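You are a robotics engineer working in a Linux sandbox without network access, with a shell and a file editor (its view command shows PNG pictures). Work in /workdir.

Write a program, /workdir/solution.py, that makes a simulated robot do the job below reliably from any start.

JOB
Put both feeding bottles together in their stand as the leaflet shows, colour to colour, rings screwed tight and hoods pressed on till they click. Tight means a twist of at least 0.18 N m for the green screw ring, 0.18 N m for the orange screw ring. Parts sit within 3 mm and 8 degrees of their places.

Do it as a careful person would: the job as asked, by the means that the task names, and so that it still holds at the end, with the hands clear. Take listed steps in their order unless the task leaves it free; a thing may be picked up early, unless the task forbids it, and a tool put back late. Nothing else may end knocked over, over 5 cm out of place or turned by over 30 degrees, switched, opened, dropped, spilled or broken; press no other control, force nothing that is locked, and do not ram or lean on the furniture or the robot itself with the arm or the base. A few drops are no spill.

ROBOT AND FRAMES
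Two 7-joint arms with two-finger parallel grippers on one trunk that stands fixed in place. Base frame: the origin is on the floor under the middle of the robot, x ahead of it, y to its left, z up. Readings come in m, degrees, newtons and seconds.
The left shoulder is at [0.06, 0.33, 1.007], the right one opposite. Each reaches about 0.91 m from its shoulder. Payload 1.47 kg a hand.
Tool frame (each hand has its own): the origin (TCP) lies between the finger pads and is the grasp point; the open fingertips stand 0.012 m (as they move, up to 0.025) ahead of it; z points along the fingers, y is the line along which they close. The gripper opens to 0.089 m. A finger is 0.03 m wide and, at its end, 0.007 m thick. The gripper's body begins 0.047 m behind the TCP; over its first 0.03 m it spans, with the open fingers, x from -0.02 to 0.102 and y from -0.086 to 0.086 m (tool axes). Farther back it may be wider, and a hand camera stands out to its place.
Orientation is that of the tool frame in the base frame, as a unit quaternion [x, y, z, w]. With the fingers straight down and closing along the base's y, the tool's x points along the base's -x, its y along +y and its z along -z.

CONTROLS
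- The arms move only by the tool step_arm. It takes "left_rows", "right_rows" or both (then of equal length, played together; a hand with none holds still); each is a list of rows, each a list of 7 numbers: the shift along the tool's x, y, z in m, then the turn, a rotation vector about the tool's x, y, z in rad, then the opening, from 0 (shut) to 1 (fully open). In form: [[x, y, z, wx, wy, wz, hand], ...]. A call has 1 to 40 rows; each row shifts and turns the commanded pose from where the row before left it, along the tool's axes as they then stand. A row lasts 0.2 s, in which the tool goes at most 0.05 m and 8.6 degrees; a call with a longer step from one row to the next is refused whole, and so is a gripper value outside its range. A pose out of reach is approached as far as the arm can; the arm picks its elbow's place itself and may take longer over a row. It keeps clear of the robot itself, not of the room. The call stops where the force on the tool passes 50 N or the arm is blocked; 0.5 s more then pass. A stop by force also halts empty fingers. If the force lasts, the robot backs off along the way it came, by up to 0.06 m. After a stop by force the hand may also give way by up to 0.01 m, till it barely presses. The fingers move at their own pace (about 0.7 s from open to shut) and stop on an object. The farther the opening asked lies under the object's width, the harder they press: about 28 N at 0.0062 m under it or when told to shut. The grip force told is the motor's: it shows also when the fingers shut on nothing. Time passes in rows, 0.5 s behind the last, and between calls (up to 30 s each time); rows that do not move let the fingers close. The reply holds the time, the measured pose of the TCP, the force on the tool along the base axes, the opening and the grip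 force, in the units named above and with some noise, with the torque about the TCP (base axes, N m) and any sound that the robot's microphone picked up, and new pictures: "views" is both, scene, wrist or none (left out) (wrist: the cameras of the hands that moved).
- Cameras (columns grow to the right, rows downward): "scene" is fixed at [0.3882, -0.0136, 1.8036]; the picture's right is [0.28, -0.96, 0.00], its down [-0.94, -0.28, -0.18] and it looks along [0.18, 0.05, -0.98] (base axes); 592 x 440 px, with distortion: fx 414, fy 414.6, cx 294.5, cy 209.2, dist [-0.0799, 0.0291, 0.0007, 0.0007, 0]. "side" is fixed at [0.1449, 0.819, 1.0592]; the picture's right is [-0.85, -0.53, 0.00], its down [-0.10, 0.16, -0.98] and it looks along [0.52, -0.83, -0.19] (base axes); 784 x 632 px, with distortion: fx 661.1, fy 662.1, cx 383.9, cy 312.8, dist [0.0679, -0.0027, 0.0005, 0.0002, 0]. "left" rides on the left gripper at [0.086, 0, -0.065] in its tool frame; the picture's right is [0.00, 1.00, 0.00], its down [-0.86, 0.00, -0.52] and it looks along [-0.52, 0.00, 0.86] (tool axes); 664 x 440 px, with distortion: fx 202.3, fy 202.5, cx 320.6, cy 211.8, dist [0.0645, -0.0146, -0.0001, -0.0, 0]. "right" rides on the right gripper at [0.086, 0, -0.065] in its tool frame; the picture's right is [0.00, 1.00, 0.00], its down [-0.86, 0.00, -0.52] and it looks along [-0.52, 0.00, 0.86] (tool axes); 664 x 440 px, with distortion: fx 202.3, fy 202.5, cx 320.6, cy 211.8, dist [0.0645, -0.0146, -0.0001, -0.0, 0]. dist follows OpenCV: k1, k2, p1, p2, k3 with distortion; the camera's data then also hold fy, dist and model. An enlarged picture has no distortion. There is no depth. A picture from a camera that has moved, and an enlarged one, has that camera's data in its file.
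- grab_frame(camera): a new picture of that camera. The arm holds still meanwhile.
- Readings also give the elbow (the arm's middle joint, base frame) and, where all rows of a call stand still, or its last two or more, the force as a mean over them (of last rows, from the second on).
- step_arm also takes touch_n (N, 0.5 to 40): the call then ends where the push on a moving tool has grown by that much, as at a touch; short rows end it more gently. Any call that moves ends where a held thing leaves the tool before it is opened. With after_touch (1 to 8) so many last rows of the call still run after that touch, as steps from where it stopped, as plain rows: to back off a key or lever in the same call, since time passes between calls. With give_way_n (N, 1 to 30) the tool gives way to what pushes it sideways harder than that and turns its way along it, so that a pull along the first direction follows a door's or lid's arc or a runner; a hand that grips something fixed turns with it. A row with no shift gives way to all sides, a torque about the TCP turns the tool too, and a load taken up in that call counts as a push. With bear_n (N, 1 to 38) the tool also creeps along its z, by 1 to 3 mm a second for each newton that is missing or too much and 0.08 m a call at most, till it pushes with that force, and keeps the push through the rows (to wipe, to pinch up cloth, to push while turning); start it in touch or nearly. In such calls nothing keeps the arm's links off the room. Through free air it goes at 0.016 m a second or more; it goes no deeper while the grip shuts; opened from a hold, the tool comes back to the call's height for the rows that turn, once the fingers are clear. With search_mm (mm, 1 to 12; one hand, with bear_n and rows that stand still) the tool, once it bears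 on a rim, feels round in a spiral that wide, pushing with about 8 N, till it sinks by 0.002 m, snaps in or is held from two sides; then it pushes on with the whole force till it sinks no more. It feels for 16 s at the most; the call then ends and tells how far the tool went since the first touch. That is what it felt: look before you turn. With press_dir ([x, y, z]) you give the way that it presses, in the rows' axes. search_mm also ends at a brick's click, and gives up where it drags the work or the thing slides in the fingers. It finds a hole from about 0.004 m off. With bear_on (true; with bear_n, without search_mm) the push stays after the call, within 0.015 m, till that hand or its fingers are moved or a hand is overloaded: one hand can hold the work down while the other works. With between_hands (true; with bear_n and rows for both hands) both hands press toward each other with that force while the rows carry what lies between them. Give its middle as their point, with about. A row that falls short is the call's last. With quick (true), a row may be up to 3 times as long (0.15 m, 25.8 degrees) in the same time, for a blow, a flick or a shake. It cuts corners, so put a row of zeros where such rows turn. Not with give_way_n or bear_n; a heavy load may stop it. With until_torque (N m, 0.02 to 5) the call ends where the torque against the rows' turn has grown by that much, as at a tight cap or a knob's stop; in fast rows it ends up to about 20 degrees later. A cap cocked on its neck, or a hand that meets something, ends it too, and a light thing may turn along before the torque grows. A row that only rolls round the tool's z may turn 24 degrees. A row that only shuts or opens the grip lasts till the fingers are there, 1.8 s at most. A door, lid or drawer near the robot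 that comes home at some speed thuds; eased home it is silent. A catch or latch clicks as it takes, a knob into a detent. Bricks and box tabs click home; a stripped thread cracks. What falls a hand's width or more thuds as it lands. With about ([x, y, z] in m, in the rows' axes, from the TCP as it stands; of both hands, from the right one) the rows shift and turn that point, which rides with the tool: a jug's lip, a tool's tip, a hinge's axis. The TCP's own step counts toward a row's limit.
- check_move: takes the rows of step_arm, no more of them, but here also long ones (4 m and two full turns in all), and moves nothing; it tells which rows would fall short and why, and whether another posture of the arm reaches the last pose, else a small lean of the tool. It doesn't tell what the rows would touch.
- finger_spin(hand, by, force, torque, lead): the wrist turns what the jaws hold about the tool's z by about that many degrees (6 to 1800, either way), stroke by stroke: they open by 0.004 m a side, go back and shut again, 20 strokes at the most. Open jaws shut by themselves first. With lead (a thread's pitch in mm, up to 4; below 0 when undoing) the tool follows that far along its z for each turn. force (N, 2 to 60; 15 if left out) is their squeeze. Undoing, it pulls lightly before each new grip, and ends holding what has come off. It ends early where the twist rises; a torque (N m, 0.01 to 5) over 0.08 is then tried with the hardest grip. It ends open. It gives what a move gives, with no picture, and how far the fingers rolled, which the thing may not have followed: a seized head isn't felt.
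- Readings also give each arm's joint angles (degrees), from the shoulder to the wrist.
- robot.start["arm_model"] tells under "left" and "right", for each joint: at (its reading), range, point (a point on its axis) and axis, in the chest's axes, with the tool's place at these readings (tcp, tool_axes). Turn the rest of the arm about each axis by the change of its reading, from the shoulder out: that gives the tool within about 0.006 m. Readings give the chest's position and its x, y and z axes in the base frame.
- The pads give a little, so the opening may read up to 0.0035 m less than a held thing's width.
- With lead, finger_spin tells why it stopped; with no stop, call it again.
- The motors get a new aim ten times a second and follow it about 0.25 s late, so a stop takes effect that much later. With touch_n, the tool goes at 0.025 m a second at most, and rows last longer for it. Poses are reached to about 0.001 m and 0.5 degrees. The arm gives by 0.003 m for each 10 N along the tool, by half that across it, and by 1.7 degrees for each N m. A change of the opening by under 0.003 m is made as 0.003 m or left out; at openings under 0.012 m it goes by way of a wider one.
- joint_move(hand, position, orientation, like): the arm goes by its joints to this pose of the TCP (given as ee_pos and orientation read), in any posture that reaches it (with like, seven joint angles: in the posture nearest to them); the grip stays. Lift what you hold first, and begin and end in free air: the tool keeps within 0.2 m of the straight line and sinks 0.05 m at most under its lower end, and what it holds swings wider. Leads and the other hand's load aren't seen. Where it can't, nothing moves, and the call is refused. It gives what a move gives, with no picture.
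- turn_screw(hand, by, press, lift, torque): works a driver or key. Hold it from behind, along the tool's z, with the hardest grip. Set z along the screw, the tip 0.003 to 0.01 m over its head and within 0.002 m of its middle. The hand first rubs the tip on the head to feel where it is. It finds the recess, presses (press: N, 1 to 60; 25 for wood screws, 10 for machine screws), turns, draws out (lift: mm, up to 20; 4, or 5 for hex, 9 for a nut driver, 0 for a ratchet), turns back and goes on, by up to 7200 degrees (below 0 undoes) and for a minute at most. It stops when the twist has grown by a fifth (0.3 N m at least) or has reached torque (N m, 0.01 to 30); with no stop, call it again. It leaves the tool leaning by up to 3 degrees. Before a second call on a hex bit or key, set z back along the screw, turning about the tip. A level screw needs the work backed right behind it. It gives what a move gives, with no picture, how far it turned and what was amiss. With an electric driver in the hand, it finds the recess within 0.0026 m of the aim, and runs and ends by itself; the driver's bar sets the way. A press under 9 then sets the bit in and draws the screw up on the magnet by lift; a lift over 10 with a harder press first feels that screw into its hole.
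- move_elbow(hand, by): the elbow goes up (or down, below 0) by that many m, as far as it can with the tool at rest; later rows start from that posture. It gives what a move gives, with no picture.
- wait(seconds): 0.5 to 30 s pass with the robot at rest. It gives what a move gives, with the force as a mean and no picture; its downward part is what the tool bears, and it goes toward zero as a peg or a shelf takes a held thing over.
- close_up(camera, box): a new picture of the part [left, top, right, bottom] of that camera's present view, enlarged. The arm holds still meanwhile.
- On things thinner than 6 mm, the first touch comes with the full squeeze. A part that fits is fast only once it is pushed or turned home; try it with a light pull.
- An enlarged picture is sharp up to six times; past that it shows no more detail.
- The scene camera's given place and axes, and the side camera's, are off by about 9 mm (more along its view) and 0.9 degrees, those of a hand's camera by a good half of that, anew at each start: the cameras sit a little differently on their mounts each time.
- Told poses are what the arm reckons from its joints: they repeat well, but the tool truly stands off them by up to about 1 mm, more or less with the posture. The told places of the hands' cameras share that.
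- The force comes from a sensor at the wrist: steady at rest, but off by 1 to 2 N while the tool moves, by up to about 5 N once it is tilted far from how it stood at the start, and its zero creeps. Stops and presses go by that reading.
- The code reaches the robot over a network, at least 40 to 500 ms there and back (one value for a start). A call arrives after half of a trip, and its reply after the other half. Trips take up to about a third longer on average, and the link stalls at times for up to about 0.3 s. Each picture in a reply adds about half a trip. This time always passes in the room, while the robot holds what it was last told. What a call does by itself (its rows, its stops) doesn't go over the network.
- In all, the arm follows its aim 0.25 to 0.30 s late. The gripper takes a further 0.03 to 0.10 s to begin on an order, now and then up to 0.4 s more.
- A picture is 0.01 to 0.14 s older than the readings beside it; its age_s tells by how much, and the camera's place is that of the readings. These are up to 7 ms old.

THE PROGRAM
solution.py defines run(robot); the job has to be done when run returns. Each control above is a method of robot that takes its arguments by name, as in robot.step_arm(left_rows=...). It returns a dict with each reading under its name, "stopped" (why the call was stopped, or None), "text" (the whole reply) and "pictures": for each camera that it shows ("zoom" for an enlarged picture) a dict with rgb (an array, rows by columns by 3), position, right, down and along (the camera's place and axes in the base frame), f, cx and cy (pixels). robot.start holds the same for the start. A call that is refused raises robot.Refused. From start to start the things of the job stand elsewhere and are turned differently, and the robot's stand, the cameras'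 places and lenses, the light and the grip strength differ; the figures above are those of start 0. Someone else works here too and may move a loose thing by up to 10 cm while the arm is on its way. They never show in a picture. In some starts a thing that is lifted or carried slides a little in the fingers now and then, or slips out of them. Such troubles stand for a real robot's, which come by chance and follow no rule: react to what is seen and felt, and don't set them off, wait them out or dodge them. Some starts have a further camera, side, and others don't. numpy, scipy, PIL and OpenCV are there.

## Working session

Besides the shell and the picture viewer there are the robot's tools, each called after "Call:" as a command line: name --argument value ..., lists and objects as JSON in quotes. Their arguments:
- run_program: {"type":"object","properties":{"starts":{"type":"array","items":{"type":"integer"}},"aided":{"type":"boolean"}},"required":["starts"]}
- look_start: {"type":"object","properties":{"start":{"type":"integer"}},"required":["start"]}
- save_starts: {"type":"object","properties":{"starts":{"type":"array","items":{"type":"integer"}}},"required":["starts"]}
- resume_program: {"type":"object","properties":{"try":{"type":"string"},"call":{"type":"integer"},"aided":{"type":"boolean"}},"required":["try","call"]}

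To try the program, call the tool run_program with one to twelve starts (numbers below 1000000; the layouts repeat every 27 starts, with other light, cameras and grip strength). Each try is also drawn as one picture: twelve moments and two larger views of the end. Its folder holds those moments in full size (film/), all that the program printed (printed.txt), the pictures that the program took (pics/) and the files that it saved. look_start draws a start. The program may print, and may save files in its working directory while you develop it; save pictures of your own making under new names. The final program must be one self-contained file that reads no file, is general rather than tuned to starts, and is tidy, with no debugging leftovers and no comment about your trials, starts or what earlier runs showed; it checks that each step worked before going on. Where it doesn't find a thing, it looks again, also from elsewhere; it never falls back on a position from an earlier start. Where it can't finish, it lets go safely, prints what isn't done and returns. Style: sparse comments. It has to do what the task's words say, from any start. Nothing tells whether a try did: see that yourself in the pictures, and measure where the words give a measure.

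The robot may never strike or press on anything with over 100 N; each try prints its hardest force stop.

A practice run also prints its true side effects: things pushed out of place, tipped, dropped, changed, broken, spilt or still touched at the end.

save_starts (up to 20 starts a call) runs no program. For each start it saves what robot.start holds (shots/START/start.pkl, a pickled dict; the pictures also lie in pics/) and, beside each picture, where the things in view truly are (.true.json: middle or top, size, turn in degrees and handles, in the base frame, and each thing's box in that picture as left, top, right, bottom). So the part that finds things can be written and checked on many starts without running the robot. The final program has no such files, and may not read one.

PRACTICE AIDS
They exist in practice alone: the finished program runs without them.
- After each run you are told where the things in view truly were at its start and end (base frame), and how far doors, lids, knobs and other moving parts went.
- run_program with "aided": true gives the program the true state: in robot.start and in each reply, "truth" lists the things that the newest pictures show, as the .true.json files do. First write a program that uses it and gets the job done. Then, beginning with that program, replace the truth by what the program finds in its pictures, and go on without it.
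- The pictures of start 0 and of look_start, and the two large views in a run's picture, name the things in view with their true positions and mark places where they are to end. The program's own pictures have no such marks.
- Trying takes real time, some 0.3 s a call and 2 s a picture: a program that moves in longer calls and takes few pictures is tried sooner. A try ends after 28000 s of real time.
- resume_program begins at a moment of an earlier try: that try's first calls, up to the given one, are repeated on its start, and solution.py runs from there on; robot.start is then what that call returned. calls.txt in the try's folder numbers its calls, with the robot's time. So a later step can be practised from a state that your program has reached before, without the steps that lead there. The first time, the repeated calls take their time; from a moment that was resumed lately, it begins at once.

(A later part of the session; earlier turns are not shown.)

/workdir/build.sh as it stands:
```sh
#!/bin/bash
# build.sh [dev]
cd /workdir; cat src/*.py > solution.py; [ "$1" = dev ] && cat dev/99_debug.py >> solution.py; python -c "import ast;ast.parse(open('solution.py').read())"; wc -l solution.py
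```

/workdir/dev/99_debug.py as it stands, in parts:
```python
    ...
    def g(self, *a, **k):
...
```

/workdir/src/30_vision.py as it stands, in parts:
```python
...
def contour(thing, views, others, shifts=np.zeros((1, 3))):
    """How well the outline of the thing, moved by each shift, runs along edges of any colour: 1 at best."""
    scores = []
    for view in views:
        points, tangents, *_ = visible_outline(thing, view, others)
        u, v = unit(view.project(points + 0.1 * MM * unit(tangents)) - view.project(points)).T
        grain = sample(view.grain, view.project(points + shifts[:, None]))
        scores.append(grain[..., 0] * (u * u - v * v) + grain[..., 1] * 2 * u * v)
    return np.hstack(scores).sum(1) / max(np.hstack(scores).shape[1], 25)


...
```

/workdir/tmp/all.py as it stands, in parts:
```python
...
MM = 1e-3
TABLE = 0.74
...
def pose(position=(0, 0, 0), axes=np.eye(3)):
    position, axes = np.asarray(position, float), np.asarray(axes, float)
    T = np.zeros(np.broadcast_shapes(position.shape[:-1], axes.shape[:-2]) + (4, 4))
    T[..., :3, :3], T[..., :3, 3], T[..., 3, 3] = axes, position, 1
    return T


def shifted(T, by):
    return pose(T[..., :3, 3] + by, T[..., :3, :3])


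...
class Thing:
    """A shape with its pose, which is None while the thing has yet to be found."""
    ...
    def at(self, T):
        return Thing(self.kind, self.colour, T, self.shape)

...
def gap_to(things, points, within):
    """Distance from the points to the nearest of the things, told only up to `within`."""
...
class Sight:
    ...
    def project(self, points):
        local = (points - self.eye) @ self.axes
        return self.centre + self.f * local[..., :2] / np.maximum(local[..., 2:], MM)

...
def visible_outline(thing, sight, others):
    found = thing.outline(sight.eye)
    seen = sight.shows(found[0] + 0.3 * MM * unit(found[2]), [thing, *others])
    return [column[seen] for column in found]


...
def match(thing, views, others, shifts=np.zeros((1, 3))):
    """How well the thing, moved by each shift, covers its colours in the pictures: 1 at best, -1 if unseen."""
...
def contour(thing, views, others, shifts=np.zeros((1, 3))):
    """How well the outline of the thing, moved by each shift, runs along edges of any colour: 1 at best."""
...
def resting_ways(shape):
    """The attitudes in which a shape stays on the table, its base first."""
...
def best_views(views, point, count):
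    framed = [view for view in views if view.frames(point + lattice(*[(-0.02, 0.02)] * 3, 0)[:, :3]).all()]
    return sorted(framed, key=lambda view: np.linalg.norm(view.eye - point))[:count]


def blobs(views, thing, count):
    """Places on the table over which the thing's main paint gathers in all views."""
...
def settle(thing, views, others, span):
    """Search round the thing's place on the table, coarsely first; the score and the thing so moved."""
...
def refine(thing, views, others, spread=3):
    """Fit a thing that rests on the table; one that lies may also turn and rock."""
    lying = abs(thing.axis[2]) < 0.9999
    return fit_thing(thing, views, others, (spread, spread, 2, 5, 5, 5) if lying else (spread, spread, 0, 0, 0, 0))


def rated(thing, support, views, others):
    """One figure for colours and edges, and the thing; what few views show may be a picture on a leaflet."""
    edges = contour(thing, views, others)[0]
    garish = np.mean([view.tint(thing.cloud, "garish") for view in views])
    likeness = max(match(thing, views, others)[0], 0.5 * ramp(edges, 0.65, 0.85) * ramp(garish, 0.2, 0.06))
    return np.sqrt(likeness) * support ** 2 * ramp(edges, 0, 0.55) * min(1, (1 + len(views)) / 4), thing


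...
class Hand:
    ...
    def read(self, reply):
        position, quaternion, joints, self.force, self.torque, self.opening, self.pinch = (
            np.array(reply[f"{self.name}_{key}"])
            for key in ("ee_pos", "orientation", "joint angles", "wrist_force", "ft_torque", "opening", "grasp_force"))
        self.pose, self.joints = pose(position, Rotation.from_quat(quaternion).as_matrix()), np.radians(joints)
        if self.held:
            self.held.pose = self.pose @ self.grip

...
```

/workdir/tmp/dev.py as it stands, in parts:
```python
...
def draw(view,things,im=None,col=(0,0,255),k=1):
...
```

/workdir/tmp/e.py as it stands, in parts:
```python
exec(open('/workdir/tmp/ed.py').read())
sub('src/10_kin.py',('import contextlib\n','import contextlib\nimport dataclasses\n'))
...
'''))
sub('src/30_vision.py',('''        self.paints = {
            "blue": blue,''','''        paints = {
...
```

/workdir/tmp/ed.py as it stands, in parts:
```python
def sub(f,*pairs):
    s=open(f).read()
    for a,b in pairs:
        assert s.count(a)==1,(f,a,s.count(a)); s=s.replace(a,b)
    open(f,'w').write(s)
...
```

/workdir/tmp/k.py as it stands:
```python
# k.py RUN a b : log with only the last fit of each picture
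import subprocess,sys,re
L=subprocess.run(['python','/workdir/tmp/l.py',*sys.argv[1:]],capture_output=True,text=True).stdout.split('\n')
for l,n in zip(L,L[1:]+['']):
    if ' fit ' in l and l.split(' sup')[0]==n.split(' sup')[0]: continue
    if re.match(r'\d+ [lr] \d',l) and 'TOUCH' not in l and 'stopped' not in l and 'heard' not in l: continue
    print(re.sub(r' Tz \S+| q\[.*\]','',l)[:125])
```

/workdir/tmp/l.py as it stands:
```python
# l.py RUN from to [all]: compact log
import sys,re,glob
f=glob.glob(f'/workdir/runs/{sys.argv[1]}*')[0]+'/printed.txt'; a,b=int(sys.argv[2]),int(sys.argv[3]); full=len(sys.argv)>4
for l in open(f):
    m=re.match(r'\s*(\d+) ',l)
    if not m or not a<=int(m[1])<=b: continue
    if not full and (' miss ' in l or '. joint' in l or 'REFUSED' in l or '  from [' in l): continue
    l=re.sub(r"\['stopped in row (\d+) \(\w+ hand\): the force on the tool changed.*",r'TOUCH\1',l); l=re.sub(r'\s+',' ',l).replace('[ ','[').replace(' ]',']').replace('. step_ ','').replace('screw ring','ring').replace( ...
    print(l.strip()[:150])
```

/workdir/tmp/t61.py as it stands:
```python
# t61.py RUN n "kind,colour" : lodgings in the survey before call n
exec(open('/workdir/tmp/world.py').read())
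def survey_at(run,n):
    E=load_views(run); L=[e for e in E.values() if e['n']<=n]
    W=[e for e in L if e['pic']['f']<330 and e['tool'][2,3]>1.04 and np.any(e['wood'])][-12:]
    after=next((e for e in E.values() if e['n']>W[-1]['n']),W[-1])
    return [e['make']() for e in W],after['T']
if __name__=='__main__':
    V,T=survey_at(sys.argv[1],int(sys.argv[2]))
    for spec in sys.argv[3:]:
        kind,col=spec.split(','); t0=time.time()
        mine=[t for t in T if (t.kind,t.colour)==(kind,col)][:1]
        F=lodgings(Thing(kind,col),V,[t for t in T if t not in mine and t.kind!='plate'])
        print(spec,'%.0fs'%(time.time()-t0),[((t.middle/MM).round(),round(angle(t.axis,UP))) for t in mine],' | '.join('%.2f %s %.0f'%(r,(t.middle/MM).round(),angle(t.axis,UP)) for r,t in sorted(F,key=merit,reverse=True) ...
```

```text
                                                                                                                                                                                                                                                                                                                                                                                                                                                                                                                                                                                                                                                                                                                                                                                                                                                                                                                                                                                                                                                                                                                                                                                                                                                                                                                                                                                                                                                                                                                                                                                                                           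                                                                                                                                                                                                                                                                                                                                                                                                                                                                                                                                                                                                                                                                                                                                                                                                                                                                                                                                   
END calls 588 real 1505 cpu 100 None

start 176: the program ran to its end; ended at 1124 s after 638 calls; force stops 0; side effects: none; picture: runs/034_start176/film.png
truly, at the start (base frame, m): bottle stand middle [0.68, 0.03, 0.757], turned -117.0 degrees; green feeding bottle middle [0.543, 0.042, 0.799], turned 146.0 degrees; vent tube middle [0.551, 0.228, 0.754], turned 155.0 degrees; teat middle [0.713, -0.172, 0.761], turned 12.0 degrees; orange feeding bottle middle [0.547, -0.199, 0.799], turned 10.0 degrees; vent tube middle [0.684, 0.326, 0.754], turned 94.0 degrees; teat middle [0.737, -0.252, 0.761], turned 56.0 degrees; green screw ring middle [0.449, 0.035, 0.75], turned 148.0 degrees; green hood middle [0.525, -0.318, 0.765], turned -129.0 degrees; orange screw ring middle [0.536, -0.043, 0.75], turned 164.0 degrees; orange hood middle [0.502, 0.124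, 0.765], turned -91.0 degrees; cone sieve middle [0.515, -0.47, 0.774], turned -90.0 degrees; press bowl middle [0.679, -0.45, 0.773], turned -12.0 degrees; pulp cup middle [0.515, -0.58, 0.769], turned -90.0 degrees; drip rack middle [0.633, 0.246, 0.774], turned -97.0 degrees
truly, at the end (base frame, m): bottle stand middle [0.68, 0.03, 0.757], turned -117.0 degrees; green feeding bottle middle [0.702, 0.071, 0.809], turned 144.0 degrees; vent tube middle [0.66, -0.012, 0.845], turned 117.0 degrees; teat middle [0.702, 0.07, 0.892], turned 30.0 degrees; orange feeding bottle middle [0.66, -0.011, 0.809], turned 28.0 degrees; vent tube middle [0.702, 0.07, 0.845], turned -19.0 degrees; teat middle [0.66, -0.011, 0.892], turned 86.0 degrees; green screw ring middle [0.702, 0.071, 0.866], turned -15.0 degrees; green hood middle [0.702, 0.071, 0.895], turned -82.0 degrees; orange screw ring middle [0.66, -0.011, 0.866], turned -11.0 degrees; orange hood middle [0.66, -0.011, 0.895], turned -106.0 degrees; cone sieve middle [0.515, -0.47, 0.774], turned -90.0 degrees; pulp cup middle [0.515, -0.58, 0.769], turned -90.0 degrees; press bowl middle [0.679, -0.45, 0.773], turned -12.0 degrees; berry press crank middle [0.524, -0.702, 0.762], turned -84.0 degrees
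                                                                                                                                                                                                                                                                                                                                                                                                                                                                                                                                                                                                                                                                                                                                                                                                                                                                                                                                                                                                                                                                                                                                                                                                                                                                                                                                                                                                                                                                                                                                                                                                                                                                                                                                                                                                                                                                                                                                                                                                                                                                                                                                                                                                                                                                                                                                                                                                                                                                                                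                                                               
END calls 638 real 1972 cpu 95 None

start 177: the program ran to its end; ended at 1078 s after 595 calls; force stops 0; side effects: none; picture: runs/034_start177/film.png
truly, at the start (base frame, m): bottle stand middle [0.59, 0.014, 0.757], turned -55.0 degrees; green feeding bottle middle [0.528, -0.235, 0.799], turned 151.0 degrees; vent tube middle [0.637, 0.212, 0.755], turned 61.0 degrees; teat middle [0.456, -0.121, 0.761], turned -138.0 degrees; orange feeding bottle middle [0.646, -0.249, 0.799], turned -1.0 degrees; vent tube middle [0.55, -0.141, 0.754], turned 71.0 degrees; teat middle [0.468, 0.228, 0.761], turned -108.0 degrees; green screw ring middle [0.455, 0.154, 0.75], turned -170.0 degrees; green hood middle [0.366, -0.104, 0.765], turned 133.0 degrees; orange screw ring middle [0.376, -0.366, 0.75], turned 86.0 degrees; orange hood middle [0.432, 0.024, 0.765], turned 89.0 degrees; drip rack middle [0.598, 0.218, 0.774], turned -89.0 degrees
truly, at the end (base frame, m): bottle stand middle [0.591, 0.015, 0.757], turned -56.0 degrees; green feeding bottle middle [0.565, 0.053, 0.809], turned 44.0 degrees; vent tube middle [0.618, -0.022, 0.845], turned 151.0 degrees; teat middle [0.617, -0.022, 0.892], turned -136.0 degrees; orange feeding bottle middle [0.617, -0.022, 0.809], turned -17.0 degrees; vent tube middle [0.566, 0.053, 0.845], turned 32.0 degrees; teat middle [0.566, 0.053, 0.892], turned -121.0 degrees; green screw ring middle [0.565, 0.053, 0.866], turned 20.0 degrees; green hood middle [0.565, 0.053, 0.895], turned 166.0 degrees; orange screw ring middle [0.617, -0.022, 0.866], turned -41.0 degrees; orange hood middle [0.617, -0.022, 0.895], turned 75.0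 degrees; cone sieve middle [0.415, -0.47, 0.774], turned -90.0 degrees; pulp cup middle [0.415, -0.58, 0.769], turned -90.0 degrees; press bowl middle [0.579, -0.45, 0.773], turned -12.0 degrees; berry press crank middle [0.424, -0.702, 0.762], turned -84.0 degrees; berry press foot middle [0.57, -0.695, 0.854], turned -90.0 degrees
                                                                                                                                                                                                                                                                                                                                                                                                                                                                                                                                                                                                                                                                                                                                                                                                                                                                                                                                                                                                                                                                                                                                                                                                                                                                                                                                                                                                                                                                                                                                                                                                                                                                                                                                                                                                                                                                                                                                                                                                                                                                                                                                                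                                                                                                                                                                                                                                                                                                                                                             
END calls 595 real 1875 cpu 153 ['91:the green bottle did not go down onto its seat']
```

```bash
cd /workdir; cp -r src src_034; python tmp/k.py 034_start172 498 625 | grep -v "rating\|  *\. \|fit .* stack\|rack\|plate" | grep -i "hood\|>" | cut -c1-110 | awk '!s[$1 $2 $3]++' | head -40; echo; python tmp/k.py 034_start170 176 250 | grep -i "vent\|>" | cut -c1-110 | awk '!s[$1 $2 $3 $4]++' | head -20
```

```text
499 > recover
503 > survey
543 green hood [695. 136. 765.]
543 orange hood [600. 127. 765.]
543 > add hood green stack
543 > make_room green hood green stack
543 !! TROUBLE no hand can take the green hood
543 > recover
543 > survey
583 green hood [651. -312. 765.]
583 orange hood [599. 126. 765.]
583 > add hood green stack
583 > pick right tilt 15 cost 7 w55 green hood
587 fit green hood sup 0.96 n 104 mv [2.3 -2.4 -0.] 0.0
589 fit green hood sup 0.98 n 102 mv [0.3 0. -0.] 0.0
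596 fit green hood sup 0.99 n 95 mv [-0.1 0.4 -0.2] 0.1
596 > seat right green stack
600 fit green hood sup 0.97 n 95 mv [-0. -0.8 0.9] 0.6
603 fit green hood sup 0.97 n 95 mv [0. -0. -0.] 0.0
606 fit green hood sup 0.99 n 96 mv [0. 0.1 0.1] 0.0
609 > inspect right green hood green stack
610 fit green hood sup 0.82 n 102 mv [0.5 0.1 -0.8] 0.6
610 > press green stack
613 > reach left tilt 15 cost 2 w13 green stack

177 fit vent sup 0.85 n 97 mv [0.1 -0.1 0.2] 1.9
180 > inspect left vent orange stack
181 fit vent sup 0.58 n 112 mv [-0.3 -0.1 3.1] 2.5
181 !! TROUBLE the vent does not sit right
181 > recover
182 > survey
220 vent [684. 64. 845.]
220 > add vent tube orange stack
220 > add teat green stack
220 > pick left tilt 15 cost 10 w31 teat
236 > seat left green stack
```

```bash
cd /workdir && cat tmp/t60.py; python tmp/l.py 034_start174 528 536 all | grep -v miss | cut -c1-150;  python tmp/k.py 034_start174 536 625 | grep -i "hood\|>" | cut -c1-110 | awk '!s[$1 $2 $3]++' | head -24
```

```text
# t60.py RUN a b x y z : crops of the survey views round a point
exec(open('/workdir/tmp/dev.py').read())
E=load_views(sys.argv[1]); a,b=map(int,sys.argv[2:4]); P=np.array(list(map(float,sys.argv[4:7]))); ims=[]
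for n,e in E.items():
    if a<=n<=b:
        v=e['make']()
        if v.frames(P[None])[0]:
            im=cv2.imdecode(e['jpg'],1)[...,::-1].copy(); u=v.project(P); s=v.f*.085/np.linalg.norm(P-v.eye)
            M=np.array([[160/s,0,160-160/s*u[0]],[0,160/s,160-160/s*u[1]]]); im=cv2.warpAffine(im,M,(320,320)); cv2.putText(im,str(n),(5,20),0,.7,(0,255,255),2); ims.append(im)
cv2.imwrite('/workdir/tmp/a.png',np.hstack(ims[:5]))
528 r 2 [505.4 -326.8 766.] F [1.1 0.1 0.8] Tz 0.00 op 55.8 22.0
529 r 2 [505.4 -326.8 766.] F [0.9 0.4 0.8] Tz 0.00 op 55.8 21.9
530 r 10 [505.4 -327. 811.8] F [0.8 0.4 0.8] Tz -0.01 op 55.8 22.0
531 r 4 [505.6 -326.5 866.4] F [1.1 0.3 0.5] Tz 0.00 op 55.8 21.9
532 fit green hood sup 1.00 n 89 mv [-0.2 -0. -0.1] 0.6
532 fit green hood sup 1.00 n 89 mv [-0.2 -0. -0.1] 0.7
532 > seat right green stack
533 . joint r [605.2 -115.5 943.7] F [-1.1 6.6 1.2] Tz -0.02 op 47.9 0.1 dq 20 ['heard: thud', 'stopped (right hand): the held thing left the tool; th
533 !! TROUBLE stopped (right hand): the held thing left the tool; the commanded pose is now the measured one
533 > recover
536 r 3 [611.1 -135.4 963.6] F [1.1 0.6 0.4] Tz 0.00 op 47.9 0.1
536 > survey
536 > survey
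576 green hood [721. -232. 768.]
576 orange hood [591. 94. 765.]
576 > add hood green stack
576 > relocate green hood green stack right tilt -135 cost 71 w55
576 > pick right tilt -135 cost 71 w55 green hood
580 fit green hood sup 0.97 n 118 mv [0.7 0.7 0.3] 0.5
582 fit green hood sup 1.00 n 70 mv [0.2 -0.2 0.1] 0.1
589 fit green hood sup 1.00 n 62 mv [-0.6 0.6 0.4] 0.1
589 > put_down right green stack
592 fit green hood sup 1.00 n 58 mv [-0.1 -0. 0.8] 0.1
597 > pick left tilt 75 cost 19 w55 green hood
604 fit green hood sup 0.98 n 90 mv [-0.6 -0.1 -0.4] 20.6
604 !! TROUBLE the green hood has moved
604 > recover
605 > add hood green stack
605 > pick left tilt 90 cost 25 w55 green hood
609 fit green hood sup 0.98 n 91 mv [0.2 0.4 -0.1] 1.0
611 fit green hood sup 0.97 n 93 mv [-0.9 -0.4 1.5] 0.2
618 fit green hood sup 1.00 n 90 mv [0.4 -0. -0.3] 1.2
618 > seat left green stack
623 fit green hood sup 0.97 n 89 mv [0. 0.1 -0.] 0.3
```

```bash
cd /workdir && python tmp/t60.py 034_start172 504 543 0.695 0.136 0.765 && cp tmp/a.png tmp/b.png && python tmp/t60.py 034_start172 504 543 0.651 -0.312 0.765 && python -c "
import cv2,numpy as np
a,b=cv2.imread('tmp/b.png'),cv2.imread('tmp/a.png'); w=max(a.shape[1],b.shape[1])
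cv2.imwrite('tmp/a.png',np.vstack([np.pad(x,((0,0),(0,w-x.shape[1]),(0,0))) for x in (a,b)]))" && cat tmp/t62.py && python tmp/t62.py 034_start172 543 "hood,green" 2>&1 | tail -12 | cut -c1-200
```

```text
# t62.py RUN n "kind,colour" : locate a lost part in the survey before call n
exec(open('/workdir/tmp/t61.py').read().split("if __name__")[0])
V,T=survey_at(sys.argv[1],int(sys.argv[2]))
for spec in sys.argv[3:]:
    kind,col=spec.split(','); t0=time.time()
    mine=[t for t in T if (t.kind,t.colour)==(kind,col)][:1]; p=Thing(kind,col); p.last=pose((.5,0,.9))
    locate([p],V,[t for t in T if t not in mine and t.kind!='plate'],True)
    print(sys.argv[1],spec,'%.0fs'%(time.time()-t0),[((t.middle/MM).round(),round(angle(t.axis,UP))) for t in mine+[p] if t.pose is not None],flush=True)
034_start172 hood,green 111s [(array([695., 136., 765.]), 0), (array([695., 136., 765.]), 0)]
```

View /workdir/tmp/a.png

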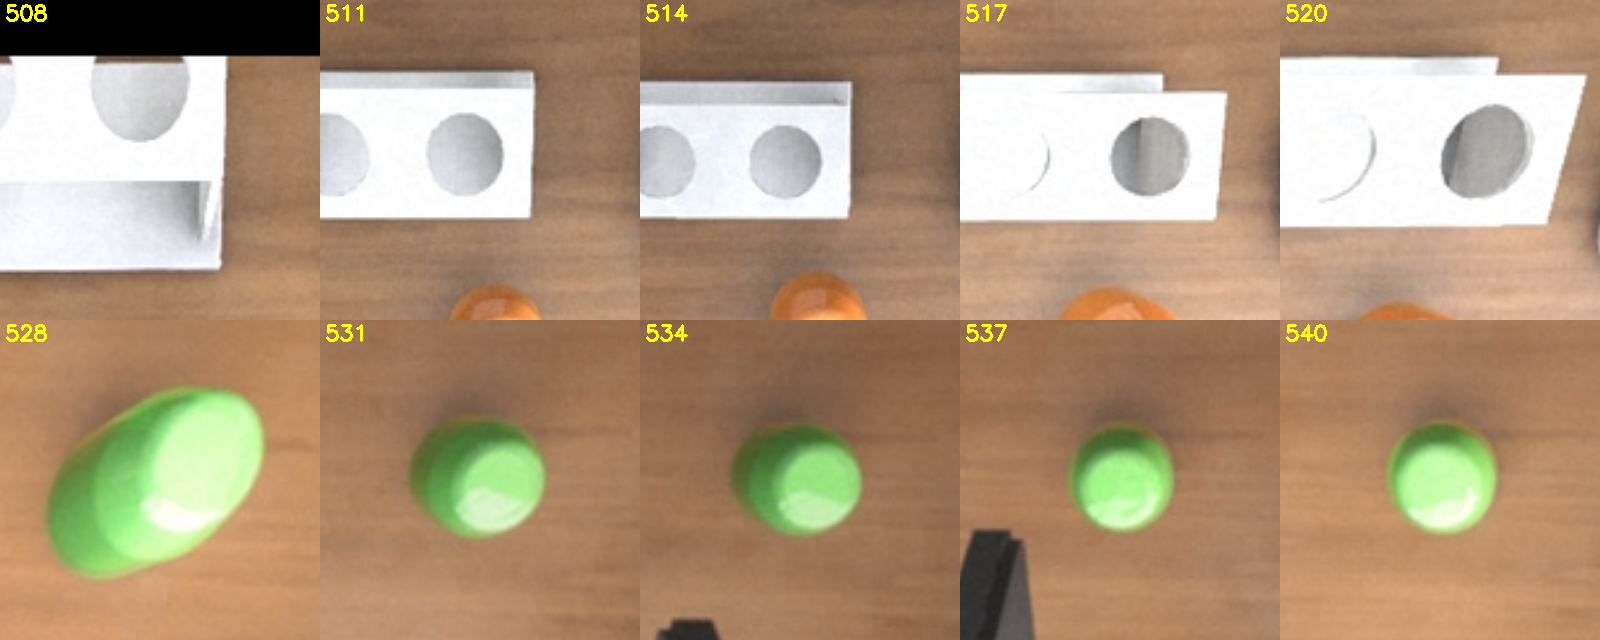

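```bash
cd /workdir && cat > tmp/t68.py <<'E'
exec(open('/workdir/tmp/t61.py').read().split("if __name__")[0])
V,T=survey_at('034_start172',543)
O=[t for t in T if str(t)!='green hood' and t.kind!='plate']
for xy in ((.695,.136),(.651,-.312)):
    h=Thing('hood','green',pose((*xy,TABLE))); near=best_views(V,h.middle,4); f,s=refine(h,near,O)
    print(xy,'sup %.2f'%s,'n',[len(visible_outline(f,v,O)[0]) for v in near],'all',[len(visible_outline(f,v,[])[0]) for v in near],'match %.2f contour %.2f'%(match(f,near,O)[0],contour(f,near,O)[0]),'rated %.2f'%rated(f,s,near,O)[0],'gap %.1f'%(gap_to(O,f.cloud,0).min()/MM),(f.middle/MM).round())
print([(str(t),(t.middle/MM).round()) for t in T])
E
python tmp/t68.py; grep -n "^543 .*rack\|^ *5[89] .*rack\|^583 .*rack" runs/034_start172/printed.txt | cut -c1-100
```

```text
(0.695, 0.136) sup 0.67 n [15, 24, 10, 13] all [94, 98, 94, 101] match 0.02 contour 0.74 rated 0.22 gap -1.9 [695. 137. 765.]
(0.651, -0.312) sup 0.70 n [103, 94, 94, 102] all [103, 94, 94, 102] match 0.73 contour 0.89 rated 0.42 gap 0.0 [ 651. -313.  765.]
[('white rack', array([700., 173., 774.])), ('white plate', array([684., -48., 744.])), ('green hood', array([695., 136., 765.])), ('orange hood', array([600., 127., 765.])), ('green stack', array([685.,  -1., 827.])), ('orange stack', array([682., -94., 827.]))]
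25: 59  white rack [700. 174. 774.] 
946:543  white rack [700. 173. 774.] 
979:583  white rack [700. 174. 774.] 
```

```bash
cd /workdir && cat > tmp/t68.py <<'E'
exec(open('/workdir/tmp/t61.py').read().split("if __name__")[0])
V,T=survey_at('034_start172',543)
O=[t for t in T if str(t)!='green hood' and t.kind!='plate']
h=Thing('hood','green'); way=resting_ways(h.shape)[0]
B=blobs(V,h.at(way),10); print((B[:,:2]/MM).round().tolist())
P=np.array([.651,-.312,0]); g=h.at(shifted(way,B[np.linalg.norm(B-P,axis=1).argmin()])); near=best_views(V,g.middle,4)
sc,st=settle(g,near,O,.018); print('settle',sc,(st.middle/MM).round(1))
for t in (g,st,h.at(pose((.651,-.312,TABLE)))):
    f,s=refine(t,near,O); print((t.middle/MM).round(1),(f.middle/MM).round(1),'sup %.2f match %.2f contour %.2f rated %.2f'%(s,match(f,near,O)[0],contour(f,near,O)[0],rated(f,s,near,O)[0]),['%.2f'%refine(f,[v],O)[1] for v in near])
ims=[]
for v in near:
    im=draw(v,[f],np.clip(v.image,0,255).astype(np.uint8).copy()); u=v.project(f.middle); s=v.f*.05/np.linalg.norm(f.middle-v.eye)
    ims.append(cv2.warpAffine(im,np.array([[160/s,0,160-160/s*u[0]],[0,160/s,160-160/s*u[1]]]),(320,320)))
cv2.imwrite('/workdir/tmp/a.png',np.hstack(ims)[...,::-1])
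E
python tmp/t68.py
```

```text
[[650.0, -310.0], [685.0, 35.0], [640.0, -670.0], [700.0, -630.0], [975.0, 90.0], [700.0, -670.0], [830.0, -185.0], [805.0, -90.0], [685.0, -40.0], [880.0, -30.0]]
settle 0.736680015600251 [ 651.7 -312.8  765. ]
[ 650. -310.  765.] [ 650.8 -312.9  765. ] sup 0.71 match 0.73 contour 0.88 rated 0.43 ['0.86', '0.68', '0.67', '0.64']
[ 651.7 -312.8  765. ] [ 650.8 -313.   765. ] sup 0.70 match 0.73 contour 0.89 rated 0.42 ['0.86', '0.68', '0.67', '0.66']
[ 651. -312.  765.] [ 650.8 -313.   765. ] sup 0.70 match 0.73 contour 0.89 rated 0.42 ['0.86', '0.68', '0.67', '0.64']
```

```bash
cd /workdir && python - <<'E'
exec(open('tmp/ed.py').read())
sub('src/30_vision.py',('max(np.hstack(scores).shape[1], 25)','max(np.hstack(scores).shape[1], 30 * len(views))'))
E
./build.sh; ls -d runs/02[678]_* | xargs -n1 basename | tr '\n' ' '; (timeout 570 python tmp/t28.py $(ls -d runs/027_* | xargs -n1 basename) > tmp/o1.txt 2>&1 &) ; timeout 300 python tmp/t62.py 034_start172 543 "hood,green" 2>&1 | tail -2 | cut -c1-200;  timeout 400 python tmp/t28.py $(ls -d runs/026_* | xargs -n1 basename) 2>&1 | cut -c1-200; cat tmp/o1.txt | cut -c1-200
```

```text
1971 solution.py
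026_start110 026_start113 026_start114 026_start115 026_start116 026_start118 026_start119 026_start120 027_start117 027_start121 027_start122 027_start123 027_start124 027_start125 027_start126 027_start127 027_start128 027_start129 027_start130 027_start131 028_start122 028_start123 028_start125 028_start128 034_start172 hood,green 110s [(array([695., 136., 765.]), 0), (array([ 651., -313.,  765.]), 0)]
10 12 miss [] bad [] low [] false []
13 12 miss [] bad [] low [] false ['blue vent tube 0.18']
14 12 miss [] bad [] low [] false []
15 12 miss [] bad [] low [] false []
16 12 miss [] bad [] low [] false []
18 12 miss [] bad [] low [] false []
19 12 miss [] bad [] low ['green hood 0.35'] false []
20 12 miss [] bad [] low [] false []
17 12 miss [] bad [] low [] false []
21 12 miss [] bad [] low [] false []
Traceback (most recent call last):
  File "/workdir/tmp/t28.py", line 7, in <module>
    E=load_views(run); S=[]
  File "<string>", line 62, in load_views
FileNotFoundError: [Errno 2] No such file or directory: '/workdir/runs/027_start122/views.pkl'
```

```bash
cd /workdir; grep -n "30 \* len(views)" src/30_vision.py | cut -c1-120; (timeout 500 python tmp/t28.py 027_start124 027_start125 027_start126 027_start127 > tmp/o1.txt 2>&1 &) ; timeout 500 python tmp/t28.py 027_start128 027_start129 027_start130 027_start131 2>&1 | cut -c1-200; sleep 30; cat tmp/o1.txt | cut -c1-200
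```

```text
238:    return np.hstack(scores).sum(1) / max(np.hstack(scores).shape[1], 30 * len(views))
28 12 miss [] bad [] low ['orange hood 0.21'] false []
29 12 miss [] bad [] low ['blue vent tube 0.35'] false []
30 12 miss [] bad [] low [] false []
31 12 miss [] bad [] low ['blue vent tube 0.30', 'orange screw ring 0.29', 'green stack 0.33'] false []
24 12 miss [] bad [] low [] false []
25 12 miss [] bad [] low ['tan teat 0.34', 'orange stack 0.29'] false []
26 12 miss [] bad [] low [] false []
27 12 miss [] bad [] low [] false ['blue vent tube 0.17']
```

```bash
cd /workdir && ./build.sh && wc -l solution.py && python3 -c "import ast;ast.parse(open('solution.py').read());print('ok')" && grep -n "debug\|open(\|imwrite\|pickle\|truth" solution.py | head; ls
```

```text
1971 solution.py
1971 solution.py
ok
build.sh
dev
exp
pics
runs
shots
solution.py
src
src_026
src_030
src_031
src_032
src_033
src_034
src_ctx4
src_ctx5
src_ctx6
start0
tmp
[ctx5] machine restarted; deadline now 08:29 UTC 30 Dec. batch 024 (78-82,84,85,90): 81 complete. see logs
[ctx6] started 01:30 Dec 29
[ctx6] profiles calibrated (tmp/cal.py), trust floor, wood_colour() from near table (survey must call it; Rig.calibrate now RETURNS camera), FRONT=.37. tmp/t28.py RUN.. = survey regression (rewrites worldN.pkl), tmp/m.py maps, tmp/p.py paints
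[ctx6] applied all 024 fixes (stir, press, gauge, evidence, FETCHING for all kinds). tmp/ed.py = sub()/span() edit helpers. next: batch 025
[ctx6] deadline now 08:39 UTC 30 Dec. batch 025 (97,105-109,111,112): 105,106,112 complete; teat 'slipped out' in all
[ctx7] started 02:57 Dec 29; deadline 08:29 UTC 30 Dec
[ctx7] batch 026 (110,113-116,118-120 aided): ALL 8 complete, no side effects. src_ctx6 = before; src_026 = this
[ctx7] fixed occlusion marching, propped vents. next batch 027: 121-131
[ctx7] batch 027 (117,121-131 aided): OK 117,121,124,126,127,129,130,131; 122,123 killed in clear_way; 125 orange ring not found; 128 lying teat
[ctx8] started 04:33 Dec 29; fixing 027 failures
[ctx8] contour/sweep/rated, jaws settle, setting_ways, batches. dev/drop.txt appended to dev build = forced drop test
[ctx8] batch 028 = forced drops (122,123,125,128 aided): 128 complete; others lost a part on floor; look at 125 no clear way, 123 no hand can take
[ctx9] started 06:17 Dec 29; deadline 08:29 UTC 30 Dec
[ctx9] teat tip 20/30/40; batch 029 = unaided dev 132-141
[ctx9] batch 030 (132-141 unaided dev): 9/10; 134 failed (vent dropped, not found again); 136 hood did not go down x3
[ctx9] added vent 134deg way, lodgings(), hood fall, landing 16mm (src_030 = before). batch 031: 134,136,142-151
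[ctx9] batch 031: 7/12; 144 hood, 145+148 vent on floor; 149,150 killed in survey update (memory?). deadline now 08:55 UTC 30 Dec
[ctx9] finding: parts slide 5-16mm in fingers in ~half of starts; shallow vent knob grasp turns slides into drops (7 of 10 slip-outs). PLAN: deep flange grasp + release above seat (hover); cut memory. Don't study/tune to the trouble's trigger.
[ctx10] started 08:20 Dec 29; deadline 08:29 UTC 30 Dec
[ctx10] batch 032 (152-159 unaided dev, flange grasp): 7/8; 157 bottle slipped -> floor; 153 vent not right x2, stand moved 3cm
[ctx10] fixed: grip re-read (force reading dropped to 0 once), straight lift off stack, multi-start inspect. batch 033 = 160-167
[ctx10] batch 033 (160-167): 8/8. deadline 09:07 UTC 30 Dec
```

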